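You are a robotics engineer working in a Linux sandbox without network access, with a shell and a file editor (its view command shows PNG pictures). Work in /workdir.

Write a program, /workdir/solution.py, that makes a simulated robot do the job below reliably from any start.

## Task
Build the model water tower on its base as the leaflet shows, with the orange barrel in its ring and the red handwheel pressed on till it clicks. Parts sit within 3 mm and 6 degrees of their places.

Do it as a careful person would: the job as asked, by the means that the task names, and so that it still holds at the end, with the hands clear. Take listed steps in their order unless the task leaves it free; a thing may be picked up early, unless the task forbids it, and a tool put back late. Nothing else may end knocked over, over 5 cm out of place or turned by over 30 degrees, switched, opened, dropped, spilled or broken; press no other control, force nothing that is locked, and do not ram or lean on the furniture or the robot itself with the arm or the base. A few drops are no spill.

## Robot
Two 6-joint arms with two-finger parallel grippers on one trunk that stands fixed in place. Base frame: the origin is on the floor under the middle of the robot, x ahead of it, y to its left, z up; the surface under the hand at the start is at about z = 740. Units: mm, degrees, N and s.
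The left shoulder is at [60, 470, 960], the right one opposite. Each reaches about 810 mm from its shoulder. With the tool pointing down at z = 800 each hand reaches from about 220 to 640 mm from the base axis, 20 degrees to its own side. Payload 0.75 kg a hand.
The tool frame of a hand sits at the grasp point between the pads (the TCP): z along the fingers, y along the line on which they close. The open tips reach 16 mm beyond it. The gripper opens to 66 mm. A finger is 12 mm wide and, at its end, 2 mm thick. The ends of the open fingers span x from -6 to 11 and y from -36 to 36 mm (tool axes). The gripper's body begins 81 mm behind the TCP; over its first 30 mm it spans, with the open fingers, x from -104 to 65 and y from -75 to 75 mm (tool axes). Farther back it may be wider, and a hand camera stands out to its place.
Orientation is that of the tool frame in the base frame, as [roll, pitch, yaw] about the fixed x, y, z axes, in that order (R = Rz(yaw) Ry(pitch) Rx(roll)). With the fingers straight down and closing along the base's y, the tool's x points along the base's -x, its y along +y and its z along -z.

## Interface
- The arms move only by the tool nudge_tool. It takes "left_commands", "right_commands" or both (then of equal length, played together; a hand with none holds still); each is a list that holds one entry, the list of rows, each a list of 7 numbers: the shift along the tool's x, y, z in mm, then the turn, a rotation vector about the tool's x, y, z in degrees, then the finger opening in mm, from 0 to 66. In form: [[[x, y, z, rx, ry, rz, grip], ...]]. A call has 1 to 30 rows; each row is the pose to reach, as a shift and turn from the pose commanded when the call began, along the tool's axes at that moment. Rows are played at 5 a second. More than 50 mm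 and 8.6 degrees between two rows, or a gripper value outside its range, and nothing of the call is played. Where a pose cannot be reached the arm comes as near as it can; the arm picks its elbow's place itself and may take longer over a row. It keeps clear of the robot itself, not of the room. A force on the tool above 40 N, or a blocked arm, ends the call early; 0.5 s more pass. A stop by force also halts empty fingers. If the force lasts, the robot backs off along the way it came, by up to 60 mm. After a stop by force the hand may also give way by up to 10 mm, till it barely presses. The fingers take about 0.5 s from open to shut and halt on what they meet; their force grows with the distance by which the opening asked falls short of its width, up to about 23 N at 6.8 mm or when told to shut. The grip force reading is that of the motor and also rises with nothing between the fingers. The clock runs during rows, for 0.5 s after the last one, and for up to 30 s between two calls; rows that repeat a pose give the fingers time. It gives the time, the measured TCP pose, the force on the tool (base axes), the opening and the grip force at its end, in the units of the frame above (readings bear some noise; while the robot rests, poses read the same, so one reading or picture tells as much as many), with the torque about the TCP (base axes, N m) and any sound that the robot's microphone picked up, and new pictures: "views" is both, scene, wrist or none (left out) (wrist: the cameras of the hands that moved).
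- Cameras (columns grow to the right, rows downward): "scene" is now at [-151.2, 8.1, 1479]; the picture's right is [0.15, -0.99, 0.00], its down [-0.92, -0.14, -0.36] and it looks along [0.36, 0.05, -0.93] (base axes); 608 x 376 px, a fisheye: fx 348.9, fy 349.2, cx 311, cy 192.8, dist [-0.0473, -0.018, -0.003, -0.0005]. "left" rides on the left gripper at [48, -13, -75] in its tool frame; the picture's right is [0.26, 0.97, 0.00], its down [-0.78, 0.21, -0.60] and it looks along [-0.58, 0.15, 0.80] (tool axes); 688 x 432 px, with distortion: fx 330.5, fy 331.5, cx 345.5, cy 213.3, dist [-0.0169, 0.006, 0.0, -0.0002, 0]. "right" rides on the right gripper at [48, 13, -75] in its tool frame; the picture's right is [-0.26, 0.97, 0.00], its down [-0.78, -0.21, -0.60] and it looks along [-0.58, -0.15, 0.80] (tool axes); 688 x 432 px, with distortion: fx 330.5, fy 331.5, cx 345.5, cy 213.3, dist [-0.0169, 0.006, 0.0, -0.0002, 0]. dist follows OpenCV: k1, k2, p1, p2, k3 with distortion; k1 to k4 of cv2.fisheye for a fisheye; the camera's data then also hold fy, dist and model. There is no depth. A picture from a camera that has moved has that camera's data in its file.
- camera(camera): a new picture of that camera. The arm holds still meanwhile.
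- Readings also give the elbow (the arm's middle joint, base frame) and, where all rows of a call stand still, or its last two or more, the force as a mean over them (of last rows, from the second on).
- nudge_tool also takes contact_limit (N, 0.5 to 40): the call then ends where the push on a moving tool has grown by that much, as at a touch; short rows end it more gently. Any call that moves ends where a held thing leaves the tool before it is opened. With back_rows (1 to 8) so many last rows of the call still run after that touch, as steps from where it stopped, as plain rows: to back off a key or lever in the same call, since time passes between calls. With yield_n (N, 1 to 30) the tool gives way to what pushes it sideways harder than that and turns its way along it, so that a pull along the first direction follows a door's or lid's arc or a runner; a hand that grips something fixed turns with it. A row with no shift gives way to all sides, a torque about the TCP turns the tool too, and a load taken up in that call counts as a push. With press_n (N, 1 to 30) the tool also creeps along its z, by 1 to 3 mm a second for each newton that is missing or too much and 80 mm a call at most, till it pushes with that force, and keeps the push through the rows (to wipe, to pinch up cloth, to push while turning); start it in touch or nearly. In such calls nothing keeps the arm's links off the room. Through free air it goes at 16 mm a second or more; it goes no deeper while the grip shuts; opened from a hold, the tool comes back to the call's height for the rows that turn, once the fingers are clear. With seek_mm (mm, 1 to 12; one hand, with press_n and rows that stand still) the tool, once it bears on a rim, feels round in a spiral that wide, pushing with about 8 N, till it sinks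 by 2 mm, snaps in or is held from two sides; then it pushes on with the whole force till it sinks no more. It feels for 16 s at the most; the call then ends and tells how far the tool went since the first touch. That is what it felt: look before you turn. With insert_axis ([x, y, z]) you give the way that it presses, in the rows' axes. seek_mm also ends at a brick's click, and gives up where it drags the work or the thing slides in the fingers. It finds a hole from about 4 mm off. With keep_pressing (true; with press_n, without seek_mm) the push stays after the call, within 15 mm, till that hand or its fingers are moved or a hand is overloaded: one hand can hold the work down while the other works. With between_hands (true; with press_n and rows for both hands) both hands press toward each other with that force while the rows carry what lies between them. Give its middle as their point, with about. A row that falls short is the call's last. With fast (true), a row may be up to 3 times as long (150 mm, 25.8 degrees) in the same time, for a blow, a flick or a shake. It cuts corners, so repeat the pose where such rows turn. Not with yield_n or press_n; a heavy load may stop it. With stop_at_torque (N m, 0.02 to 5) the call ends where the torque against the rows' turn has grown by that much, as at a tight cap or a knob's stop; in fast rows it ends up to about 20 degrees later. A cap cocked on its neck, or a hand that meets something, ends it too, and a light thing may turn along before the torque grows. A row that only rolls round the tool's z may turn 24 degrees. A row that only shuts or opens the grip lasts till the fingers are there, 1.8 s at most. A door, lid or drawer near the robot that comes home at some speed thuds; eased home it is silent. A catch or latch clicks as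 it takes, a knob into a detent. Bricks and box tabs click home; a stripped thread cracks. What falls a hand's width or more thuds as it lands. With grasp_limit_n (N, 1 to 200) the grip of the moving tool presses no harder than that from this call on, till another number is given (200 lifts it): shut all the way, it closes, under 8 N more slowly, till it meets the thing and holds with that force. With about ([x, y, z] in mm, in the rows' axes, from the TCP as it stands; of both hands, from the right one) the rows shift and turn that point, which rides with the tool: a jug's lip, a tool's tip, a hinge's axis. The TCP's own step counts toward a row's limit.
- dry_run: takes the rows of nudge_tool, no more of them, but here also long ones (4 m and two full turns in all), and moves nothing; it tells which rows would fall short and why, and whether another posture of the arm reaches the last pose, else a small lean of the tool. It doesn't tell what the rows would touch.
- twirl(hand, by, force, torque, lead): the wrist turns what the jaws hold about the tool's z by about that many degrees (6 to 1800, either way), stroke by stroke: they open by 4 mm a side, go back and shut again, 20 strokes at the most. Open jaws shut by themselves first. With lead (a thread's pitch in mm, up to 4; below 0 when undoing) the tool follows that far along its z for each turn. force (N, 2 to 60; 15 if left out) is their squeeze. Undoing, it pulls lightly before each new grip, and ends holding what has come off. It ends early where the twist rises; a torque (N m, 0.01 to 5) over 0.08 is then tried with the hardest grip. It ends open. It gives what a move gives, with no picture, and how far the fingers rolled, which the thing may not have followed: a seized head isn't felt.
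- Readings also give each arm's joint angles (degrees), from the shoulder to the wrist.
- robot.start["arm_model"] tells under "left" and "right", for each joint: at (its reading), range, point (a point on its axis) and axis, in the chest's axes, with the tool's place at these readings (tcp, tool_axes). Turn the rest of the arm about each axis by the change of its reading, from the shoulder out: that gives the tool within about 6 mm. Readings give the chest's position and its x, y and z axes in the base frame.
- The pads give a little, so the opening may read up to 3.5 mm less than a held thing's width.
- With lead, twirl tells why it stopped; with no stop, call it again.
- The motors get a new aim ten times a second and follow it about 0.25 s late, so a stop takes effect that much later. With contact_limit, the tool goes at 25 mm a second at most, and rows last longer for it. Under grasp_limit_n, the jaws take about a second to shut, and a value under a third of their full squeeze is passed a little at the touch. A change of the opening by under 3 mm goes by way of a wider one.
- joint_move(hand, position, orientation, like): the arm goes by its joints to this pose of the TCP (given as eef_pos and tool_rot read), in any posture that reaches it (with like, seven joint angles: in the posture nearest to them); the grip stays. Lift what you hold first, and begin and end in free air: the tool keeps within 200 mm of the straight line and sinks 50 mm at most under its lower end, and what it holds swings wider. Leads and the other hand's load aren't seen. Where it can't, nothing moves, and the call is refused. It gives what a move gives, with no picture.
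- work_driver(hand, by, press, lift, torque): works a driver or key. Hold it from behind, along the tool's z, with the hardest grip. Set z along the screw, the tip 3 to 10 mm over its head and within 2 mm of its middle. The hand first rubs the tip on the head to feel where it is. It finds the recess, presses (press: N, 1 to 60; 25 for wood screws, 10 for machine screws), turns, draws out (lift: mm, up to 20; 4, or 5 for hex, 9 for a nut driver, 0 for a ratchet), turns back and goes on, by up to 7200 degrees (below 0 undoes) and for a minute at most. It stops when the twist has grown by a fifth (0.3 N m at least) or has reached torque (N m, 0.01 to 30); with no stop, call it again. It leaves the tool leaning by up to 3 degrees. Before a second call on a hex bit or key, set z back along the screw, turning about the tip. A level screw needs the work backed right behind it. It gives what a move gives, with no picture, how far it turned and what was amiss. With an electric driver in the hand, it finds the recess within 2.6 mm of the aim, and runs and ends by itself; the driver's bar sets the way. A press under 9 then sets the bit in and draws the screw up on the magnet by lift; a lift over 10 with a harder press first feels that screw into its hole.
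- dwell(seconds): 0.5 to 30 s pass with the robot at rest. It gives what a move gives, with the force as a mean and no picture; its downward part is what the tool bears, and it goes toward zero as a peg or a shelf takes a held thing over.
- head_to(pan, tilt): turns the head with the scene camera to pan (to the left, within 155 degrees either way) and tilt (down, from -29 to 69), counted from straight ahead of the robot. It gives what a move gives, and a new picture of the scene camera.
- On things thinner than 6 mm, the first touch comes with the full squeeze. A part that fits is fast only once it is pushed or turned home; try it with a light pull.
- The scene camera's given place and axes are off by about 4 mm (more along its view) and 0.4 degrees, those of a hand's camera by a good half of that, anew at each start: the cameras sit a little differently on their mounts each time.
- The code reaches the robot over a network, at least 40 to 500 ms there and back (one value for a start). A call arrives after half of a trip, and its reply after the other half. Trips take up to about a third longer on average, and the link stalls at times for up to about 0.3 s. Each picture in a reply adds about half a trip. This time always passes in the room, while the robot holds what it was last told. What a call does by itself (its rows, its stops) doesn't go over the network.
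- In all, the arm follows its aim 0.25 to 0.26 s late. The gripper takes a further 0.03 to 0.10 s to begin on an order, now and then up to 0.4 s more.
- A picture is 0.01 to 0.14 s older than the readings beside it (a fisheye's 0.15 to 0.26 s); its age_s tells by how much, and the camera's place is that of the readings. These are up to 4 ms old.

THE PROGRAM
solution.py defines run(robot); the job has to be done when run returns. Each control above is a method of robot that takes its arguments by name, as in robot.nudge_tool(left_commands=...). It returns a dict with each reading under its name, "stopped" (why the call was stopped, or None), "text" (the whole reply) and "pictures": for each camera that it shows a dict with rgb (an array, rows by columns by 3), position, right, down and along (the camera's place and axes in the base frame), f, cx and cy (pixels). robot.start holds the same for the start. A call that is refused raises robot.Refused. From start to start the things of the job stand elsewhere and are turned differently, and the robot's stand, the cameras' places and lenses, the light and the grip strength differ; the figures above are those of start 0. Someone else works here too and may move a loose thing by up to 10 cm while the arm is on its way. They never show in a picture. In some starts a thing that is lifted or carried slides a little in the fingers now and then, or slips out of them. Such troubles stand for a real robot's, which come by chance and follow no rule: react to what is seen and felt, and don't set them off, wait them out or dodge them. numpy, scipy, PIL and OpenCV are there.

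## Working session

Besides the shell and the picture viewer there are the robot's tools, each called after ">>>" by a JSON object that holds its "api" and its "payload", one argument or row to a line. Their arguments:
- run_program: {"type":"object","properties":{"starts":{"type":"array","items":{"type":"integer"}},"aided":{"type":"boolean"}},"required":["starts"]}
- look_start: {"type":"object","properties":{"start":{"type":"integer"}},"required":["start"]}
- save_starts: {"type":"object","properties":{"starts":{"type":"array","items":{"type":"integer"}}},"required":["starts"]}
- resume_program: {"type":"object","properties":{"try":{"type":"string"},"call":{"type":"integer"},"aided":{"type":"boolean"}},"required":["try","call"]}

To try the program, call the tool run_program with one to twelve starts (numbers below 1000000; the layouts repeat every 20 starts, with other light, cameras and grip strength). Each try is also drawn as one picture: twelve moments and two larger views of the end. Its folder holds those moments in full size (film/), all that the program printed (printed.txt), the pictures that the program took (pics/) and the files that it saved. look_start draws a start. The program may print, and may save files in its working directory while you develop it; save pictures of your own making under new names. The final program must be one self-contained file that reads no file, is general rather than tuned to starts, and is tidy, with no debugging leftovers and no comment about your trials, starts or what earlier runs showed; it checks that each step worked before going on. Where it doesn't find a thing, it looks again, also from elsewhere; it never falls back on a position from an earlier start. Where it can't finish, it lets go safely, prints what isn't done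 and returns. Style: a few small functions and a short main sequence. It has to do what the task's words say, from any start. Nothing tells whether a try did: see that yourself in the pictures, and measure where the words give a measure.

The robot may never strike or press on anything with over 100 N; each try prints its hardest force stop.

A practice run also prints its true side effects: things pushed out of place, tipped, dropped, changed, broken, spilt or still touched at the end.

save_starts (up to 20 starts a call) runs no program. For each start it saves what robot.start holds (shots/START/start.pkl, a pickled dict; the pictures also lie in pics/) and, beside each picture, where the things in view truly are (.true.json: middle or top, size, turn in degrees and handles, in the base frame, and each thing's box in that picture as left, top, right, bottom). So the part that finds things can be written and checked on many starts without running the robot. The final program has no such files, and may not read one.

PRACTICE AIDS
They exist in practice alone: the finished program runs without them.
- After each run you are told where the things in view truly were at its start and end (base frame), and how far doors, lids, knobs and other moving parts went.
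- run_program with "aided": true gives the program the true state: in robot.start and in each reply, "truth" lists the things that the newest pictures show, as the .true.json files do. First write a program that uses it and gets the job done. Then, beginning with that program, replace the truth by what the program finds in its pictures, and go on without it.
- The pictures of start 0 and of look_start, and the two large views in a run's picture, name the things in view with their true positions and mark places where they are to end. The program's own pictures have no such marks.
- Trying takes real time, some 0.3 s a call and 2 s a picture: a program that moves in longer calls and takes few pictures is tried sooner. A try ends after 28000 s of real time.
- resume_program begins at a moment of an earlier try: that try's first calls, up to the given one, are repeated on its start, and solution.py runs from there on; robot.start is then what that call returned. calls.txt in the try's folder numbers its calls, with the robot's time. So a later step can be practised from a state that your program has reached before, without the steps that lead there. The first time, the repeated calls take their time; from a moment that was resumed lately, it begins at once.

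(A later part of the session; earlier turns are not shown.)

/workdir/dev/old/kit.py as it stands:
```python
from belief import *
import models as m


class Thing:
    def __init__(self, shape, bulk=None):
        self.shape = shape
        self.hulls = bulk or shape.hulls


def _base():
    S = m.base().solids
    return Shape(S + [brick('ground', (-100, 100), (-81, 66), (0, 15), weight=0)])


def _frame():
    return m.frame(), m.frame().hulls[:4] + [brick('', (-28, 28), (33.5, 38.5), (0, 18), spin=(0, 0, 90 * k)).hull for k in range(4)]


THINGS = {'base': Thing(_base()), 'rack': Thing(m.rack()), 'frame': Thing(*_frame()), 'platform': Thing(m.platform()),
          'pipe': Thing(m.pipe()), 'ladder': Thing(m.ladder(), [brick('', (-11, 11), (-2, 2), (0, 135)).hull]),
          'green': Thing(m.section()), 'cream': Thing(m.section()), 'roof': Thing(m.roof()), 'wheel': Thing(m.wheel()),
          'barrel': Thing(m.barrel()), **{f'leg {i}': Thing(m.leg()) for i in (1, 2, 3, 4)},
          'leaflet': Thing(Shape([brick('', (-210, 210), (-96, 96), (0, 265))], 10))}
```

```bash
cd /workdir; wc -l dev/*.py; ls runs | tail -30
```

```text
   159 dev/act.py
    20 dev/an1.py
   124 dev/arm.py
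    82 dev/ba.py
    35 dev/ba0.py
    28 dev/ba1.py
    16 dev/ba2.py
    23 dev/ba3.py
     9 dev/ba4.py
    32 dev/ba5.py
    31 dev/ba6.py
    37 dev/ba7.py
   102 dev/belief.py
    19 dev/cal3.py
    20 dev/cal4.py
    33 dev/calib.py
    33 dev/calib2.py
   299 dev/cell.py
    53 dev/collect1.py
     9 dev/crop.py
    31 dev/data10.py
    88 dev/dbg.py
    34 dev/exp1.py
    72 dev/find.py
    23 dev/fric.py
   200 dev/geom.py
   131 dev/geom_old.py
    16 dev/handov.py
    29 dev/ja.py
    17 dev/ja2.py
    23 dev/ja3.py
    47 dev/kin.py
    33 dev/kin0.py
   139 dev/kit.py
    18 dev/m_base.py
    25 dev/m_base2.py
    15 dev/m_base3.py
    28 dev/main1.py
    17 dev/mk.py
    32 dev/mock0.py
    72 dev/models.py
    14 dev/mont.py
    26 dev/ov.py
    52 dev/plan.py
    18 dev/plot.py
    13 dev/ps1.py
    49 dev/ps2.py
    16 dev/ps3.py
    14 dev/refit.py
    10 dev/t1.py
    28 dev/t2.py
     9 dev/t3.py
    30 dev/tf1.py
    47 dev/tools.py
   263 dev/vis.py
  2843 total
002_start1
003_start4
004_start13
005_start13
006_start13
006_start4
007_start0
007_start1
007_start12
007_start13
007_start15
007_start6
008_start13
008_start6
009_start0
009_start13
009_start3
009_start9
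010_start13
010_start3
010_start9
011_start13
012_start0
013_start0
014_start16
014_start9
015_start16
```

```bash
cd /workdir/dev; cat geom.py arm.py
```

```text
from copy import copy
from functools import lru_cache
from itertools import product

import cv2
import numpy as np
from numpy.linalg import inv, norm
from scipy.spatial import ConvexHull
from scipy.spatial.transform import Rotation


# ---------------------------------------------------------------- poses (4 x 4; mm, degrees)

def pose(shift=(0, 0, 0), spin=(0, 0, 0)):
    T = np.eye(4)
    if np.any(spin):
        T[:3, :3] = cv2.Rodrigues(np.radians(np.array(spin, float)))[0]
    T[:3, 3] = shift
    return T


def moved(step):
    return pose(step[:3], step[3:])


def twist(T):
    return np.concatenate([T[..., :3, 3], Rotation.from_matrix(T[..., :3, :3]).as_rotvec(degrees=True)], -1)


def turn(axis, angle):
    """Turns about x, y or z (axis 0, 1, 2); the angle may be an array."""
    c, s = np.cos(np.radians(angle)), np.sin(np.radians(angle))
    i, j = (axis + 1) % 3, (axis + 2) % 3
    T = np.zeros(np.shape(angle) + (4, 4))
    T[..., 3, 3] = T[..., axis, axis] = 1
    T[..., i, i] = T[..., j, j] = c
    T[..., j, i], T[..., i, j] = s, -s
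    return T


def shifted(T, shift):
    T = np.array(T)
    T[..., :3, 3] += shift
    return T


def raised(T, height):
    return shifted(T, [0, 0, height])


def every(*groups):
    """All products of one pose from each group."""
    T = np.eye(4)[None]
    for group in groups:
        T = (T[:, None] @ np.reshape(group, (1, -1, 4, 4))).reshape(-1, 4, 4)
    return T


def spins(count):
    return turn(2, np.arange(count) * 360 / count)


def apply(T, points):
    return np.asarray(points, float) @ np.swapaxes(T[..., :3, :3], -1, -2) + T[..., None, :3, 3]


def unit(v):
    return v / (norm(v, axis=-1, keepdims=True) + 1e-12)


def heading(T):
    return np.degrees(np.arctan2(T[..., 1, 0] - T[..., 0, 1], T[..., 0, 0] + T[..., 1, 1]))


def tilt(T):
    return np.degrees(np.arccos(np.clip(T[..., 2, 2], -1, 1)))


def thinned(items, limit):
    return items[np.linspace(0, len(items) - 1, min(len(items), limit)).round().astype(int)]


# ---------------------------------------------------------------- solids

RIDGE, GROOVE, SMOOTH, MOUTH = range(4)


class Hull:
    def __init__(self, points):
        hull = ConvexHull(points)
        self.corners = hull.points[hull.vertices]
        self.planes = np.unique(hull.equations.round(3), axis=0)
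        self.middle = (self.corners.min(0) + self.corners.max(0)) / 2
        self.radius = norm(self.corners - self.middle, axis=1).max()
        self.facets, self.facing = hull.points[hull.simplices], hull.equations[:, :3]

    def patches(self):
        """Points spread over the surface, and its normals there."""
        a, b, c = np.moveaxis(self.facets, 1, 0)
        areas = np.cumsum(norm(np.cross(b - a, c - a), axis=1) / 2)
        count = int(1.5 * np.sqrt(areas[-1]))
        index = np.searchsorted(areas, (np.arange(count) + 0.5) / count * areas[-1])
        shares = np.random.default_rng(0).dirichlet([1.5] * 3, count)
        return np.einsum('nk,nkj->nj', shares, self.facets[index]), self.facing[index]

    def gap(self, points):
        """Roughly how far the points lie outside."""
        return (points @ self.planes[:, :3].T + self.planes[:, 3]).max(-1)

    def hides(self, eye, points, margin):
        ray = points - eye
        along = unit(ray) @ (self.middle - eye)
        near = norm(self.middle - eye) ** 2 - along ** 2 < (self.radius + margin) ** 2
        if near.any():
            rate = ray[near] @ self.planes[:, :3].T
            with np.errstate(divide='ignore', invalid='ignore'):
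                cut = (margin - self.planes[:, 3] - self.planes[:, :3] @ eye) / rate
            enter = np.where(rate < 0, cut, 0).max(1, initial=0)
            leave = np.where(rate >= 0, cut, 1).min(1, initial=1)
            near[near] = enter < leave
        return near


class Solid:
    """A body through a stack of rings of corners. Its edges count with the given weight in a picture."""

    def __init__(self, paint, rings, at=(0, 0, 0), spin=(0, 0, 0), weight=1.0):
        self.paint, self.weight = paint, weight
        count = rings.shape[1]
        following = np.roll(rings, -1, 1)
        faces = unit(np.cross((following - rings)[:-1], np.diff(rings, axis=0)))
        faces = np.concatenate([np.tile([0, 0, -1], (1, count, 1)), faces, np.tile([0, 0, 1], (1, count, 1))])
        out, up = faces[:, 0] @ unit(np.cross(following[0, 0] - rings[0, 0], [0, 0, 1])), faces[:, 0, 2]
        edges = []
        for i, ring in enumerate(rings):
            inner = min(out[i], out[i + 1]) < -0.1
            convex = out[i] * up[i + 1] > up[i] * out[i + 1]
            if convex or not inner:
                faint = 0.3 < abs(up[i + 1]) < 0.95 if inner else faces[i, 0] @ faces[i + 1, 0] > 0.9
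                kind = SMOOTH if faint else MOUTH if inner else RIDGE if convex else GROOVE
                edges.append((ring, following[i], faces[i], faces[i + 1], np.full(count, kind)))
            if out[i] > 0.1:
                edges.append((rings[i - 1], ring, np.roll(faces[i], 1, 0), faces[i],
                              np.full(count, RIDGE if count == 4 else SMOOTH)))
        self.start, self.end, one, other, self.kind = map(np.concatenate, zip(*edges))
        self.normals, self.corners = np.stack([one, other], 1), rings.reshape(-1, 3)
        self.move(pose(at, spin))

    def move(self, T):
        self.start, self.end, self.corners = (apply(T, points) for points in (self.start, self.end, self.corners))
        self.normals, self.hull = self.normals @ T[:3, :3].T, Hull(self.corners)
        return self


def lathed(paint, profile, *place, sides=24, **options):
    """A round solid from a profile of (radius, z) points, up the outside and down into any hole."""
    circle = spins(sides)[:, :2, 0] * (1 + 2.4 / sides ** 2)
    return Solid(paint, np.array([np.c_[r * circle, np.full(sides, z)] for r, z in profile]), *place, **options)


def squared(paint, profile, *place, longer=(0, 0), **options):
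    """Like lathed, but square, or longer by so much on each side."""
    square = np.array([[1, 1], [-1, 1], [-1, -1], [1, -1]])
    return Solid(paint, np.array([np.c_[square * np.add(r, longer), np.full(4, z)] for r, z in profile]),
                 *place, **options)


def tapered(paint, *sections, **options):
    """A solid through rectangles (z, x from, x to, y from, y to)."""
    return Solid(paint, np.array([[(x1, y1, z), (x0, y1, z), (x0, y0, z), (x1, y0, z)]
                                  for z, x0, x1, y0, y1 in sections], float), **options)


def brick(paint, x, y, z, **options):
    return tapered(paint, *[(level, *sorted(x), *sorted(y)) for level in sorted(z)], **options)


class Shape:
    """A rigid thing: its solids, points along their edges, and patches of their paint."""

    def __init__(self, solids, spacing=2.0):
        self.solids = solids
        self.hulls = [s.hull for s in solids]
        self.corners = np.vstack([h.corners for h in self.hulls])
        start, end, normals, kind = (np.concatenate([getattr(s, key) for s in solids])
                                     for key in ('start', 'end', 'normals', 'kind'))
        owner = np.concatenate([np.full(len(s.kind), i) for i, s in enumerate(solids)])
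        length, weight = norm(end - start, axis=1), np.array([s.weight for s in solids])[owner]
        count = np.ceil(length / spacing).astype(int) * (weight > 0)
        edge = np.repeat(np.arange(len(count)), count)
        share = np.concatenate([(np.arange(n) + 0.5) / max(n, 1) for n in count])[:, None]
        self.points = start[edge] * (1 - share) + end[edge] * share
        self.along, self.normals, self.kind, self.owner = unit(end - start)[edge], normals[edge], kind[edge], owner[edge]
        self.weight = weight[edge] * np.minimum(1, 1.3 * length[edge] / count[edge] / spacing)
        patches = [hull.patches() for hull in self.hulls]
        points, normals = map(np.concatenate, zip(*patches))
        paints = np.concatenate([[s.paint] * len(p) for s, (p, _) in zip(solids, patches)])
        bare = np.all([hull.gap(points + normals) > 0 for hull in self.hulls], 0)
        self.patches, self.facing, self.paints = points[bare], normals[bare], paints[bare]
        self.radius = np.ptp(self.corners, axis=0).max() / 2
from geom import *


# ---------------------------------------------------------------- the arms

HANDS = ('left', 'right')
OTHER = {'left': 'right', 'right': 'left'}
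SHOULDER = {'left': (60, 470, 960), 'right': (60, -470, 960)}
UPPER_ARM, FOREARM, WRIST = (59.55, 0, 300), 300, 199.7
LINKS = [(2, (0, 0, 0)), (1, UPPER_ARM), (1, (0, 0, FOREARM)), (2, (0, 0, 0)), (1, (0, 0, 0)), (2, (0, 0, WRIST))]
LOWEST = np.array([-100, -85, 22, -130, 12, -168])
HIGHEST = np.array([100, 64, 150, 130, 119, 168])
MOUNT = {'left': pose((47.8, -12.65, -74.5), (-31.15, -23.97, 72.4)),
         'right': pose((47.8, 12.65, -74.5), (-25.7, -33.35, 100.76))}
OPEN = 66


def joint_frames(hand, q):
    """The frames of the six joints, and the tool's."""
    T, frames = pose(SHOULDER[hand]), []
    for j, (axis, link) in enumerate(LINKS):
        frames.append(T @ turn(axis, q[..., j]))
        T = frames[-1] @ pose(link)
    return frames + [T]


def forward(hand, q):
    return joint_frames(hand, q)[-1]


def inverse(hand, T):
    """Joint angles for tool poses; NaN where they are out of reach."""
    x, y, z = np.moveaxis(T[..., :3, 3] - WRIST * T[..., :3, 2] - SHOULDER[hand], -1, 0)
    upper, crank = norm(UPPER_ARM), np.arctan2(UPPER_ARM[0], UPPER_ARM[2])
    with np.errstate(invalid='ignore'):
        bend = np.arccos((x * x + y * y + z * z - upper ** 2 - FOREARM ** 2) / (2 * upper * FOREARM))
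    waist = np.arctan2(y, x)
    lift = np.arctan2(np.hypot(x, y), z) - np.arctan2(FOREARM * np.sin(bend), upper + FOREARM * np.cos(bend))
    M = turn(1, -np.degrees(lift + bend)) @ turn(2, -np.degrees(waist)) @ T
    return np.degrees(np.stack([waist, lift - crank, bend + crank, np.arctan2(M[..., 1, 2], M[..., 0, 2]),
                                np.arccos(np.clip(M[..., 2, 2], -1, 1)), np.arctan2(M[..., 2, 1], -M[..., 2, 0])], -1))


def pointing(yaw, lean):
    """Tool orientations that point down and, by the lean, toward the yaw."""
    return every(turn(2, yaw), turn(1, 180 - np.asarray(lean)))


def strain(q):
    """How awkward postures are; infinite beyond the joints' ranges."""
    margin = np.nan_to_num(np.minimum(q - LOWEST, HIGHEST - q), nan=-1)
    cost = (np.maximum(0, 1 - margin / [20, 12, 30, 60, 20, 30]) ** 2).sum(-1)
    return np.where(margin.min(-1) < 0, np.inf, cost)


def gravity_load(hand, q):
    """The torque of the arm's weight on each joint, in N m."""
    frames = joint_frames(hand, q)
    shoulder, elbow, wrist = (frames[j][..., :3, 3] for j in (1, 2, 3))
    masses = [(1, (shoulder + elbow) / 2, 1.0), (2, (elbow + wrist) / 2, 1.1), (5, wrist + 90 * frames[5][..., :3, 2], 1.0)]
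    return np.stack([sum(np.cross(frames[j][..., :3, axis], at - frames[j][..., :3, 3])[..., 2] * -0.0098 * mass
                         for link, at, mass in masses if link >= j) for j, (axis, _) in enumerate(LINKS)], -1)


def friction_band(hand, q):
    """The middle and the half width of the band in which each joint comes to rest off its command."""
    load = gravity_load(hand, q)
    return load * [0, 0.155, 0.07, 0.5, 0.3, 0], abs(load) * [0, 0.06, 0, 0, 0, 0] + [0.12, 0.45, 0.28, 0.07, 0.14, 0.07]


# ---------------------------------------------------------------- the hand

FINGER_TIP = [(8.2, 35.4, 16), (-1.7, 35.4, 16), (-1.7, 32.9, 16), (8.2, 32.8, 16)]
FINGER_KNEE = [(20, 59, -42), (-21.6, 57, -42), (-21.6, 38.4, -42), (18.9, 40, -42)]
FINGER_ROOT = [(31, 62, -50), (-25, 62, -50), (-25, 39, -50), (31, 40, -50)]
FINGER_FOOT = [(25, 62, -85), (-28, 62, -85), (-28, 40, -85), (25, 40, -85)]
HAND_BODY = [((-22, 22), (-75, 75), (-111, -81)), ((-25, 25), (-30, 30), (-220, -111)),
             ((22, 65), (-22, 22), (-100, -64)), ((-104, -25), (-25, 25), (-155, -105))]


def finger_rings(opening, *sections):
    rings = np.add(sections, [0, (opening - OPEN) / 2, 0])
    return rings, (rings * [1, -1, 1])[:, ::-1]


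def finger_shape():
    shape = Shape([Solid('dark', rings) for rings in finger_rings(OPEN, FINGER_KNEE, FINGER_TIP)], 1.0)
    shape.weight *= shape.points[:, 2] > -40
    return shape


@lru_cache(None)
def finger_hulls(opening):
    return [Hull(rings.reshape(-1, 3)) for sections in ((FINGER_KNEE, FINGER_TIP), (FINGER_FOOT, FINGER_ROOT, FINGER_KNEE))
            for rings in finger_rings(opening, *sections)]


BODY_HULLS = [brick('dark', *sides).hull for sides in HAND_BODY]


@lru_cache(None)
def hand_balls(opening):
    """Balls (x, y, z, radius) that fill the hand, with more room to spare the farther they are from the tips."""
    sections = np.array([FINGER_FOOT, FINGER_ROOT, FINGER_KNEE, FINGER_TIP])
    balls = []
    for z in (14.7, 11.5, 7.5, 2.5, -4, -12, -22, -35, -52, -72):
        ring = np.array([[np.interp(z, sections[:, 0, 2], sections[:, k, i]) for i in (0, 1)] for k in range(4)])
        (x0, y0), (x1, y1) = ring.min(0), ring.max(0)
        r = (y1 - y0) / 2
        balls += [(x, side * (y0 + r + (opening - OPEN) / 2), z, r + 0.05 * (16 - z)) for side in (1, -1)
                  for x in np.linspace(x0 + r, x1 - r, int(np.ceil((x1 - x0) / (2 * r))))]
    for sides in HAND_BODY:
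        r = np.ptp(sides, axis=1).min() / 2
        axes = [np.linspace(low + r, high - r, int(np.ceil((high - low) / (2 * r)))) for low, high in sides]
        balls += [(*at, r + 7) for at in product(*axes)]
    return np.array(balls)


def arm_balls(hand, q, carried):
    """The balls that the tool carries and those of the forearm, in the base frame, for many postures."""
    frames = joint_frames(hand, q)
    forearm = np.c_[np.zeros((5, 2)), np.linspace(0, -240, 5)]
    return (np.concatenate([apply(frames[-1], carried[:, :3]), apply(frames[3], forearm)], -2),
            np.r_[carried[:, 3], [42] * 5])
```

```bash
cd /workdir/dev; cat belief.py kit.py plan.py
```

```text
from arm import *


# ---------------------------------------------------------------- what is known, and how well

JITTER = np.array([0.25, 0.25, 0.25, 0.08, 0.08, 0.05])


def adjoint(T):
    """Maps a small step of the frame T to the same motion of the frame in which T is given."""
    A = np.kron(np.eye(2), T[:3, :3])
    A[:3, 3:] = np.radians(np.cross(T[:3, 3], T[:3, :3].T).T)
    return A


def scatter(deviations, frame=np.eye(4)):
    """The covariance of a thing's pose from standard deviations along the axes of a frame on it."""
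    A = adjoint(frame)
    return A @ np.diag(np.square(deviations)) @ A.T


class Belief:
    """A Kalman filter over a tree of poses, and over the errors of the arms' joint readings."""

    def __init__(self):
        self.parent, self.value, self.slot, self.joints = {}, {}, {}, {}
        self.cov = np.zeros((0, 0))
        for hand in HANDS:
            self.set(hand + ' joints', None, np.zeros(6), [0.9, 0.8, 0.8, 2.6, 2, 2.8])
            self.set(hand, None, np.eye(4), JITTER)
            self.set(hand + ' eye', hand, MOUNT[hand], [1.8, 1.8, 2.2, 0.2, 0.2, 0.2])

    def set(self, name, parent, value, spread):
        """Starts afresh with one entry; the spread is a covariance or six standard deviations."""
        if name not in self.slot:
            self.slot[name] = slice(len(self.cov), len(self.cov) + 6)
            self.cov = np.pad(self.cov, (0, 6))
        self.parent[name], self.value[name] = parent, value
        self.cov[self.slot[name]] = self.cov[:, self.slot[name]] = 0
        self.loosen(name, spread)

    def loosen(self, name, spread):
        self.cov[self.slot[name], self.slot[name]] += spread if np.ndim(spread) == 2 else scatter(spread)

    def read(self, hand, joints):
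        """Takes a new reading. What was learnt about the arm's error at its last posture fades."""
        travel = norm(joints - self.joints.get(hand, joints))
        self.joints[hand] = joints
        if travel > 0.02:
            keep = 0.9 * np.exp(-travel / 15)
            self.value[hand] = moved(keep * twist(self.value[hand]))
            self.cov[self.slot[hand]] *= keep
            self.cov[:, self.slot[hand]] *= keep
            self.loosen(hand, JITTER * np.sqrt(1 - keep ** 2))
            self.loosen(hand + ' joints', np.array([1, 1, 1, 2, 2, 2]) * 0.001 * np.sqrt(travel))

    def posture(self, hand):
        return self.joints[hand] + self.value[hand + ' joints']

    def where(self, name):
        if name in HANDS:
            return forward(name, self.posture(name)) @ self.value[name]
        return np.eye(4) if name is None else self.where(self.parent[name]) @ self.value[name]

    def between(self, frame, name):
        return inv(self.where(frame)) @ self.where(name)

    def jacobian(self, name, frame):
        """How each entry moves the named thing, as a step of the given frame."""
        J, back = np.zeros((6, len(self.cov))), inv(frame)
        while name is not None:
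            J[:, self.slot[name]] = adjoint(back @ self.where(name))
            if name in HANDS:
                frames = joint_frames(name, self.posture(name))
                J[:, self.slot[name + ' joints']] = np.transpose([adjoint(back @ F)[:, 3 + axis]
                                                                  for F, (axis, _) in zip(frames, LINKS)])
            name = self.parent[name]
        return J

    def doubt(self, frame, name):
        """The covariance of a thing's pose as seen from a frame, and its Jacobian."""
        at = self.where(name)
        J = self.jacobian(name, at) - self.jacobian(frame, at)
        return J @ self.cov @ J.T + np.diag([0.1, 0.1, 0.1, 0.06, 0.06, 0.06]) ** 2, J

    def update(self, frame, name, T, information):
        """Takes in a fit that began from the belief and ended at T."""
        spread, J = self.doubt(frame, name)
        gain = self.cov @ J.T @ inv(spread)
        step = gain @ twist(inv(self.between(frame, name)) @ T)
        self.cov -= gain @ (spread - inv(inv(spread) + information)) @ gain.T
        self.cov = (self.cov + self.cov.T) / 2
        for key, value in self.value.items():
            part = step[self.slot[key]]
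            self.value[key] = value + part if value.ndim == 1 else value @ moved(part)

    def turn_frame(self, name, symmetry):
        """Describes a thing by another of its like frames."""
        A, slot = adjoint(inv(symmetry)), self.slot[name]
        self.value[name] = self.value[name] @ symmetry
        self.cov[slot] = A @ self.cov[slot]
        self.cov[:, slot] = self.cov[:, slot] @ A.T
from belief import *


# ---------------------------------------------------------------- the kit

UPRIGHT = (np.eye(4),)
LEANS = np.arange(-110, 111, 10)
FINGER_MIDDLE = 3.2


class Thing:
    """A thing's shape, the turns that leave it unchanged, the ways it can rest on a table and be gripped."""

    def __init__(self, solids, turns=1, grips=(), rests=UPRIGHT, bulk=None, spacing=2.0, flip=(), lean=7):
        self.shape, self.lean = Shape(solids, spacing), lean
        self.hulls = [solid.hull for solid in bulk or solids]
        self.turns, self.round = turns, turns > 4
        self.symmetries = every(spins(turns), [np.eye(4), *flip])
        self.rests = [raised(T, -apply(T, self.shape.corners)[:, 2].min()) for T in rests]
        self.grips = [grip for group in grips for grip in group]


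def grips(point, beyond, width, yaws=(0,), lean=110):
    """Tool poses (with the width gripped) at which the fingertips reach so far beyond a point of a thing."""
    leans = LEANS[abs(LEANS) <= lean]
    return [(T, width) for T in every(pose(point), pointing(yaws, leans), pose((-FINGER_MIDDLE, 0, beyond - 16)))]


def cup(foot, top, outside, hole, chamfer=1.5):
    return [(outside, foot), (outside, top), *[(hole + chamfer, top)] * (chamfer > 0), (hole, top - chamfer), (hole, foot)]


def rod(paint, radius, start, end, weight=1.0):
    way = np.subtract(end, start)
    spin = unit(np.cross([0, 0, 1], way)) * np.degrees(np.arccos(unit(way)[2]))
    return lathed(paint, [(radius, 0), (radius, norm(way))], start, spin, sides=8, weight=weight)


CORNERS = [(x, y, 0) for x in (-36, 36) for y in (-36, 36)]
SLOT, RING, VALVE = (0, -58.5, 0), (-74, -35, 0), (73.8, -30, 0)
LYING = (turn(1, 90),)
UPSIDE_DOWN = (turn(1, 180),)


def make_base():
    rim = np.array([np.add(centre, 30 * turn(2, 90 * i + a)[:2, 0]) for i, centre in
                    enumerate([(70, 35.5), (-70, 35.5), (-70, -51.5), (70, -51.5)]) for a in (0, 30, 60, 90)])
    return Thing([Solid('ground', np.array([np.c_[rim, np.full(len(rim), z)] for z in (0, 15)]), weight=0),
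                  *(squared('stone', cup(15.2, 31.3, 10.37, 5.22), at) for at in CORNERS),
                  lathed('stone', cup(15.2, 29.3, 10.55, 5.22)),
                  squared('stone', cup(15.2, 25.2, 6.07, 2.46), SLOT, longer=(9, 0)),
                  lathed('stone', cup(15.2, 20.7, 14.7, 11.5, 0), RING),
                  squared('green', [(10.9, 15.2), (10.9, 30.5)], VALVE),
                  lathed('steel', [(2.86, 30.5), (2.86, 39.3)], VALVE, sides=12),
                  rod('blue', 2.8, (10, 0, 18.7), (62, 0, 18.7))],
                 grips=[grips((0, 0, 25), 5, 21, np.arange(0, 360, 15), 50)], lean=0.4)


RACK_PLACES = {**{f'leg {i + 1}': pose((75, 53.2 * (i - 1.5), 8)) for i in range(4)},
               'pipe': pose((-0.2, 59.8, 8)), 'ladder': pose((-0.2, -40.5, 8), (0, 0, -90))}


def make_rack():
    at = [T[:3, 3] * [1, 1, 0] for T in RACK_PLACES.values()]
    return Thing([*(squared('wood', cup(8, 26.3, 10.64, 6.88, 0), xy) for xy in at[:4]),
                  lathed('wood', cup(8, 26.3, 12, 6.3, 0), at[4]),
                  squared('wood', cup(8, 26.3, 7.76, 4.06, 0), at[5], longer=(0, 9.1)),
                  brick('wood', (-110, 110), (-110, 110), (0, 8), weight=0.3)], lean=0.4)


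def make_leg():
    return Thing([squared('rust', [(3.5, 0), (5, 1.5), (5, 50.7)]), squared('rust', [(7.8, 50.7), (7.8, 53)]),
                  squared('rust', [(5, 53), (5, 103.9)]), lathed('rust', [(2.95, 103.9), (2.95, 111.5), (1.1, 114.5)], sides=12)],
                 4, [grips((0, 0, 93), 10, 10)], UPRIGHT + (turn(1, 88),))


def make_pipe():
    return Thing([lathed('blue', [(3.45, 0), (4.95, 1.5), (4.95, 136), (3.45, 137.5)], sides=16)],
                 24, [grips((0, 0, 130), 7, 10)], UPRIGHT + LYING, flip=[pose((0, 0, 137.5), (0, 180, 0))])


def make_ladder():
    rails = [squared('yellow', [(0.5, 0), (1.45, 1), (1.45, 134.7), (0.5, 135.7)], (x, 0, 0), longer=(0, 0.63))
             for x in (-9.53, 9.53)]
    rungs = [rod('yellow', 1.05, (-8.1, 0, z), (8.1, 0, z), 0.5) for z in np.linspace(6, 129.7, 18)]
    return Thing(rails + rungs, 2, [grips((0, 0, 129), 7, 22, [90]), grips((0, 0, 127), 7, 4)], UPRIGHT + (turn(0, 90),),
                 [brick('yellow', (-11, 11), (-2, 2), (0, 135.7))], flip=[pose((0, 0, 135.7), (0, 180, 0))])


def make_frame():
    sleeves = [squared('steel', cup(0, 17.8, 8.22, 5.48, 1.2), at) for at in CORNERS]
    girder = [[brick('steel', (-27.8, 27.8), (34, 38), z, spin=(0, 0, 90 * side)) for side in range(4)]
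              for z in ((0, 2.4), (15.4, 17.8), (0, 17.8))]
    return Thing(sleeves + girder[0] + girder[1], 4, [grips((0, 36, 11), 7, 4, [0, 180], 50)],
                 bulk=sleeves + girder[2], flip=[pose((0, 0, 17.8), (0, 180, 0))])


def make_platform():
    body = [brick('deck', (-51.9, 51.9), (-51.9, 51.9), (0, 5)),
            lathed('steel', [(24.75, 5), (24.75, 13.5), (23.25, 15), (7, 15), (5.45, 13.4), (5.45, 5)], sides=32),
            squared('steel', cup(0, 5, 6.6, 3.7, 0), (0, -58.3, 0), longer=(8.7, 0))]
    holes = [lathed('dark', [(3.6, 5), (3.6, 5.01)], at, sides=12) for at in CORNERS]
    posts = [(-15, -50.3), (-50.3, -50.3), (-50.3, 50.3), (50.3, 50.3), (50.3, -50.3), (15, -50.3)]
    rails = [rod('steel', 0.8, (*a, 21), (*b, 21), 0.4) for a, b in zip(posts, posts[1:])]
    fences = [brick('steel', (a[0], b[0] + 0.5), (a[1], b[1] + 0.5), (5, 22)) for a, b in zip(posts, posts[1:])]
    return Thing(body + holes + rails, 1, [grips((0, 0, 12), 5, 49.5, np.arange(0, 360, 15), 50)], bulk=body + fences)


def make_section(paint):
    body = [lathed(paint, [(27.95, 0), (27.95, 36)], sides=32),
            lathed('steel', [(24.7, 36), (24.7, 41.5), (23.2, 43)], sides=32)]
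    bands = [lathed('rust', [(27.8, z), (27.8, z + 2.9)], sides=32, weight=0.5) for z in (3.2, 27.4)]
    return Thing(body + bands, 24, [grips((0, 0, 24), 8, 56, lean=80)], UPRIGHT + LYING, body)


def make_roof():
    return Thing([lathed('brick', [(30, 0), (30, 9.8), (7, 24.3)], sides=32),
                  lathed('brick', [(7, 24.3), (7, 37.5), (2.9, 40.6)], sides=16)], 24, [grips((0, 0, 32), 5, 14, lean=60)])


def make_wheel():
    return Thing([lathed('red', [(14, 4.1), (14, 12), (10.86, 12), (10.86, 8.8), (6.5, 8.8), (6.5, 9.8), (3.2, 9.8), (3.2, 0)])],
                 24, [grips((0, 0, 9), 5, 28, lean=70)], turn(1, [0, 22, 45, 180]), spacing=1.5)


def make_barrel():
    return Thing([lathed('orange', [(10.7, 0), (10.7, 31.8)])], 24, [grips((0, 0, 21), 6, 21.5)], UPRIGHT + LYING,
                 spacing=1.5, flip=[pose((0, 0, 31.8), (0, 180, 0))])


def make_leaflet():
    return Thing([tapered('paper', (0, -210, 210, -96, 96), (265, -210, 210, 36, 42))], spacing=8, lean=0.4)


LEGS = [f'leg {i}' for i in (1, 2, 3, 4)]
THINGS = {'base': make_base(), 'rack': make_rack(), 'leaflet': make_leaflet(), **dict.fromkeys(LEGS, make_leg()),
          'frame': make_frame(), 'platform': make_platform(), 'ladder': make_ladder(), 'pipe': make_pipe(),
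          'green': make_section('green'), 'cream': make_section('cream'), 'roof': make_roof(),
          'wheel': make_wheel(), 'barrel': make_barrel()}
from cell import *


# ---------------------------------------------------------------- where things go, and by which grip

class Seat:
    """A part's place in the frame of what carries it.

    On the way down the part passes gates: (what holds the gate, its height above the place)."""

    def __init__(self, holder, place, *gates):
        self.holder, self.place, self.gates = holder, pose(place) if np.ndim(place) == 1 else place, gates
        self.rise = gates[0][1] + 20 if gates else 25

    def where(self, cell):
        return cell.where(self.holder) @ self.place


LEG_SEATS = [Seat('base', np.add(corner, (0, 0, 15.2)), ('base', 16.1)) for corner in CORNERS]
SEATS = {'frame': Seat('base', (0, 0, 68.2), ('base', 61.5)),
         'platform': Seat('base', (0, 0, 119.1), ('base', 10.6)),
         'ladder': Seat('base', np.add(SLOT, (0, 0, 15.2)), ('platform', 108.9), ('base', 10)),
         'pipe': Seat('base', (0, 0, 15.2), ('platform', 118.9), ('base', 14.1)),
         'green': Seat('platform', (0, 0, 5), ('pipe', 28.6), ('platform', 10)),
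         'cream': Seat('green', (0, 0, 36), ('green', 7)),
         'roof': Seat('cream', (0, 0, 36), ('cream', 7)),
         'wheel': Seat('base', np.add(VALVE, (0, 0, 30.5)), ('base', 8.8)),
         'barrel': Seat('base', np.add(RING, (0, 0, 15.2)), ('base', 5.5))}
BACK = 50
TAKING, LEAVING = 16, 8


def opening_for(width, slack):
    return min(OPEN, round(width + slack))


def grip_costs(cell, name, T, rise, scene, slack):
    """How awkward it is to grip a thing at T and to lift it, by hand, symmetry and grip."""
    thing = THINGS[name]
    tools = every(T, thing.symmetries, [grip for grip, _ in thing.grips])
    openings = np.tile([opening_for(width, slack) for _, width in thing.grips], len(thing.symmetries))
    stations = np.array([tools, tools @ pose((0, 0, -BACK / 2)), tools @ pose((0, 0, -BACK)), raised(tools, rise)])
    costs = []
    for hand in HANDS:
        q = inverse(hand, stations)
        cost, gap = strain(q).max(0) + 2 * (1 + tools[:, 2, 2]), np.zeros(len(tools))
        for opening in set(openings):
            usable = np.isfinite(cost) & (tools[:, 2, 2] < 0.05) & (openings == opening)
            if usable.any():
                gap[usable] = cell.room_for(hand, q[:, usable], scene, opening, False).min(0)
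        costs.append(np.where(gap > 0, cost + 2 / (1 + abs(gap) / 2), np.inf))
    return np.reshape(costs, (2, len(thing.symmetries), -1))
```

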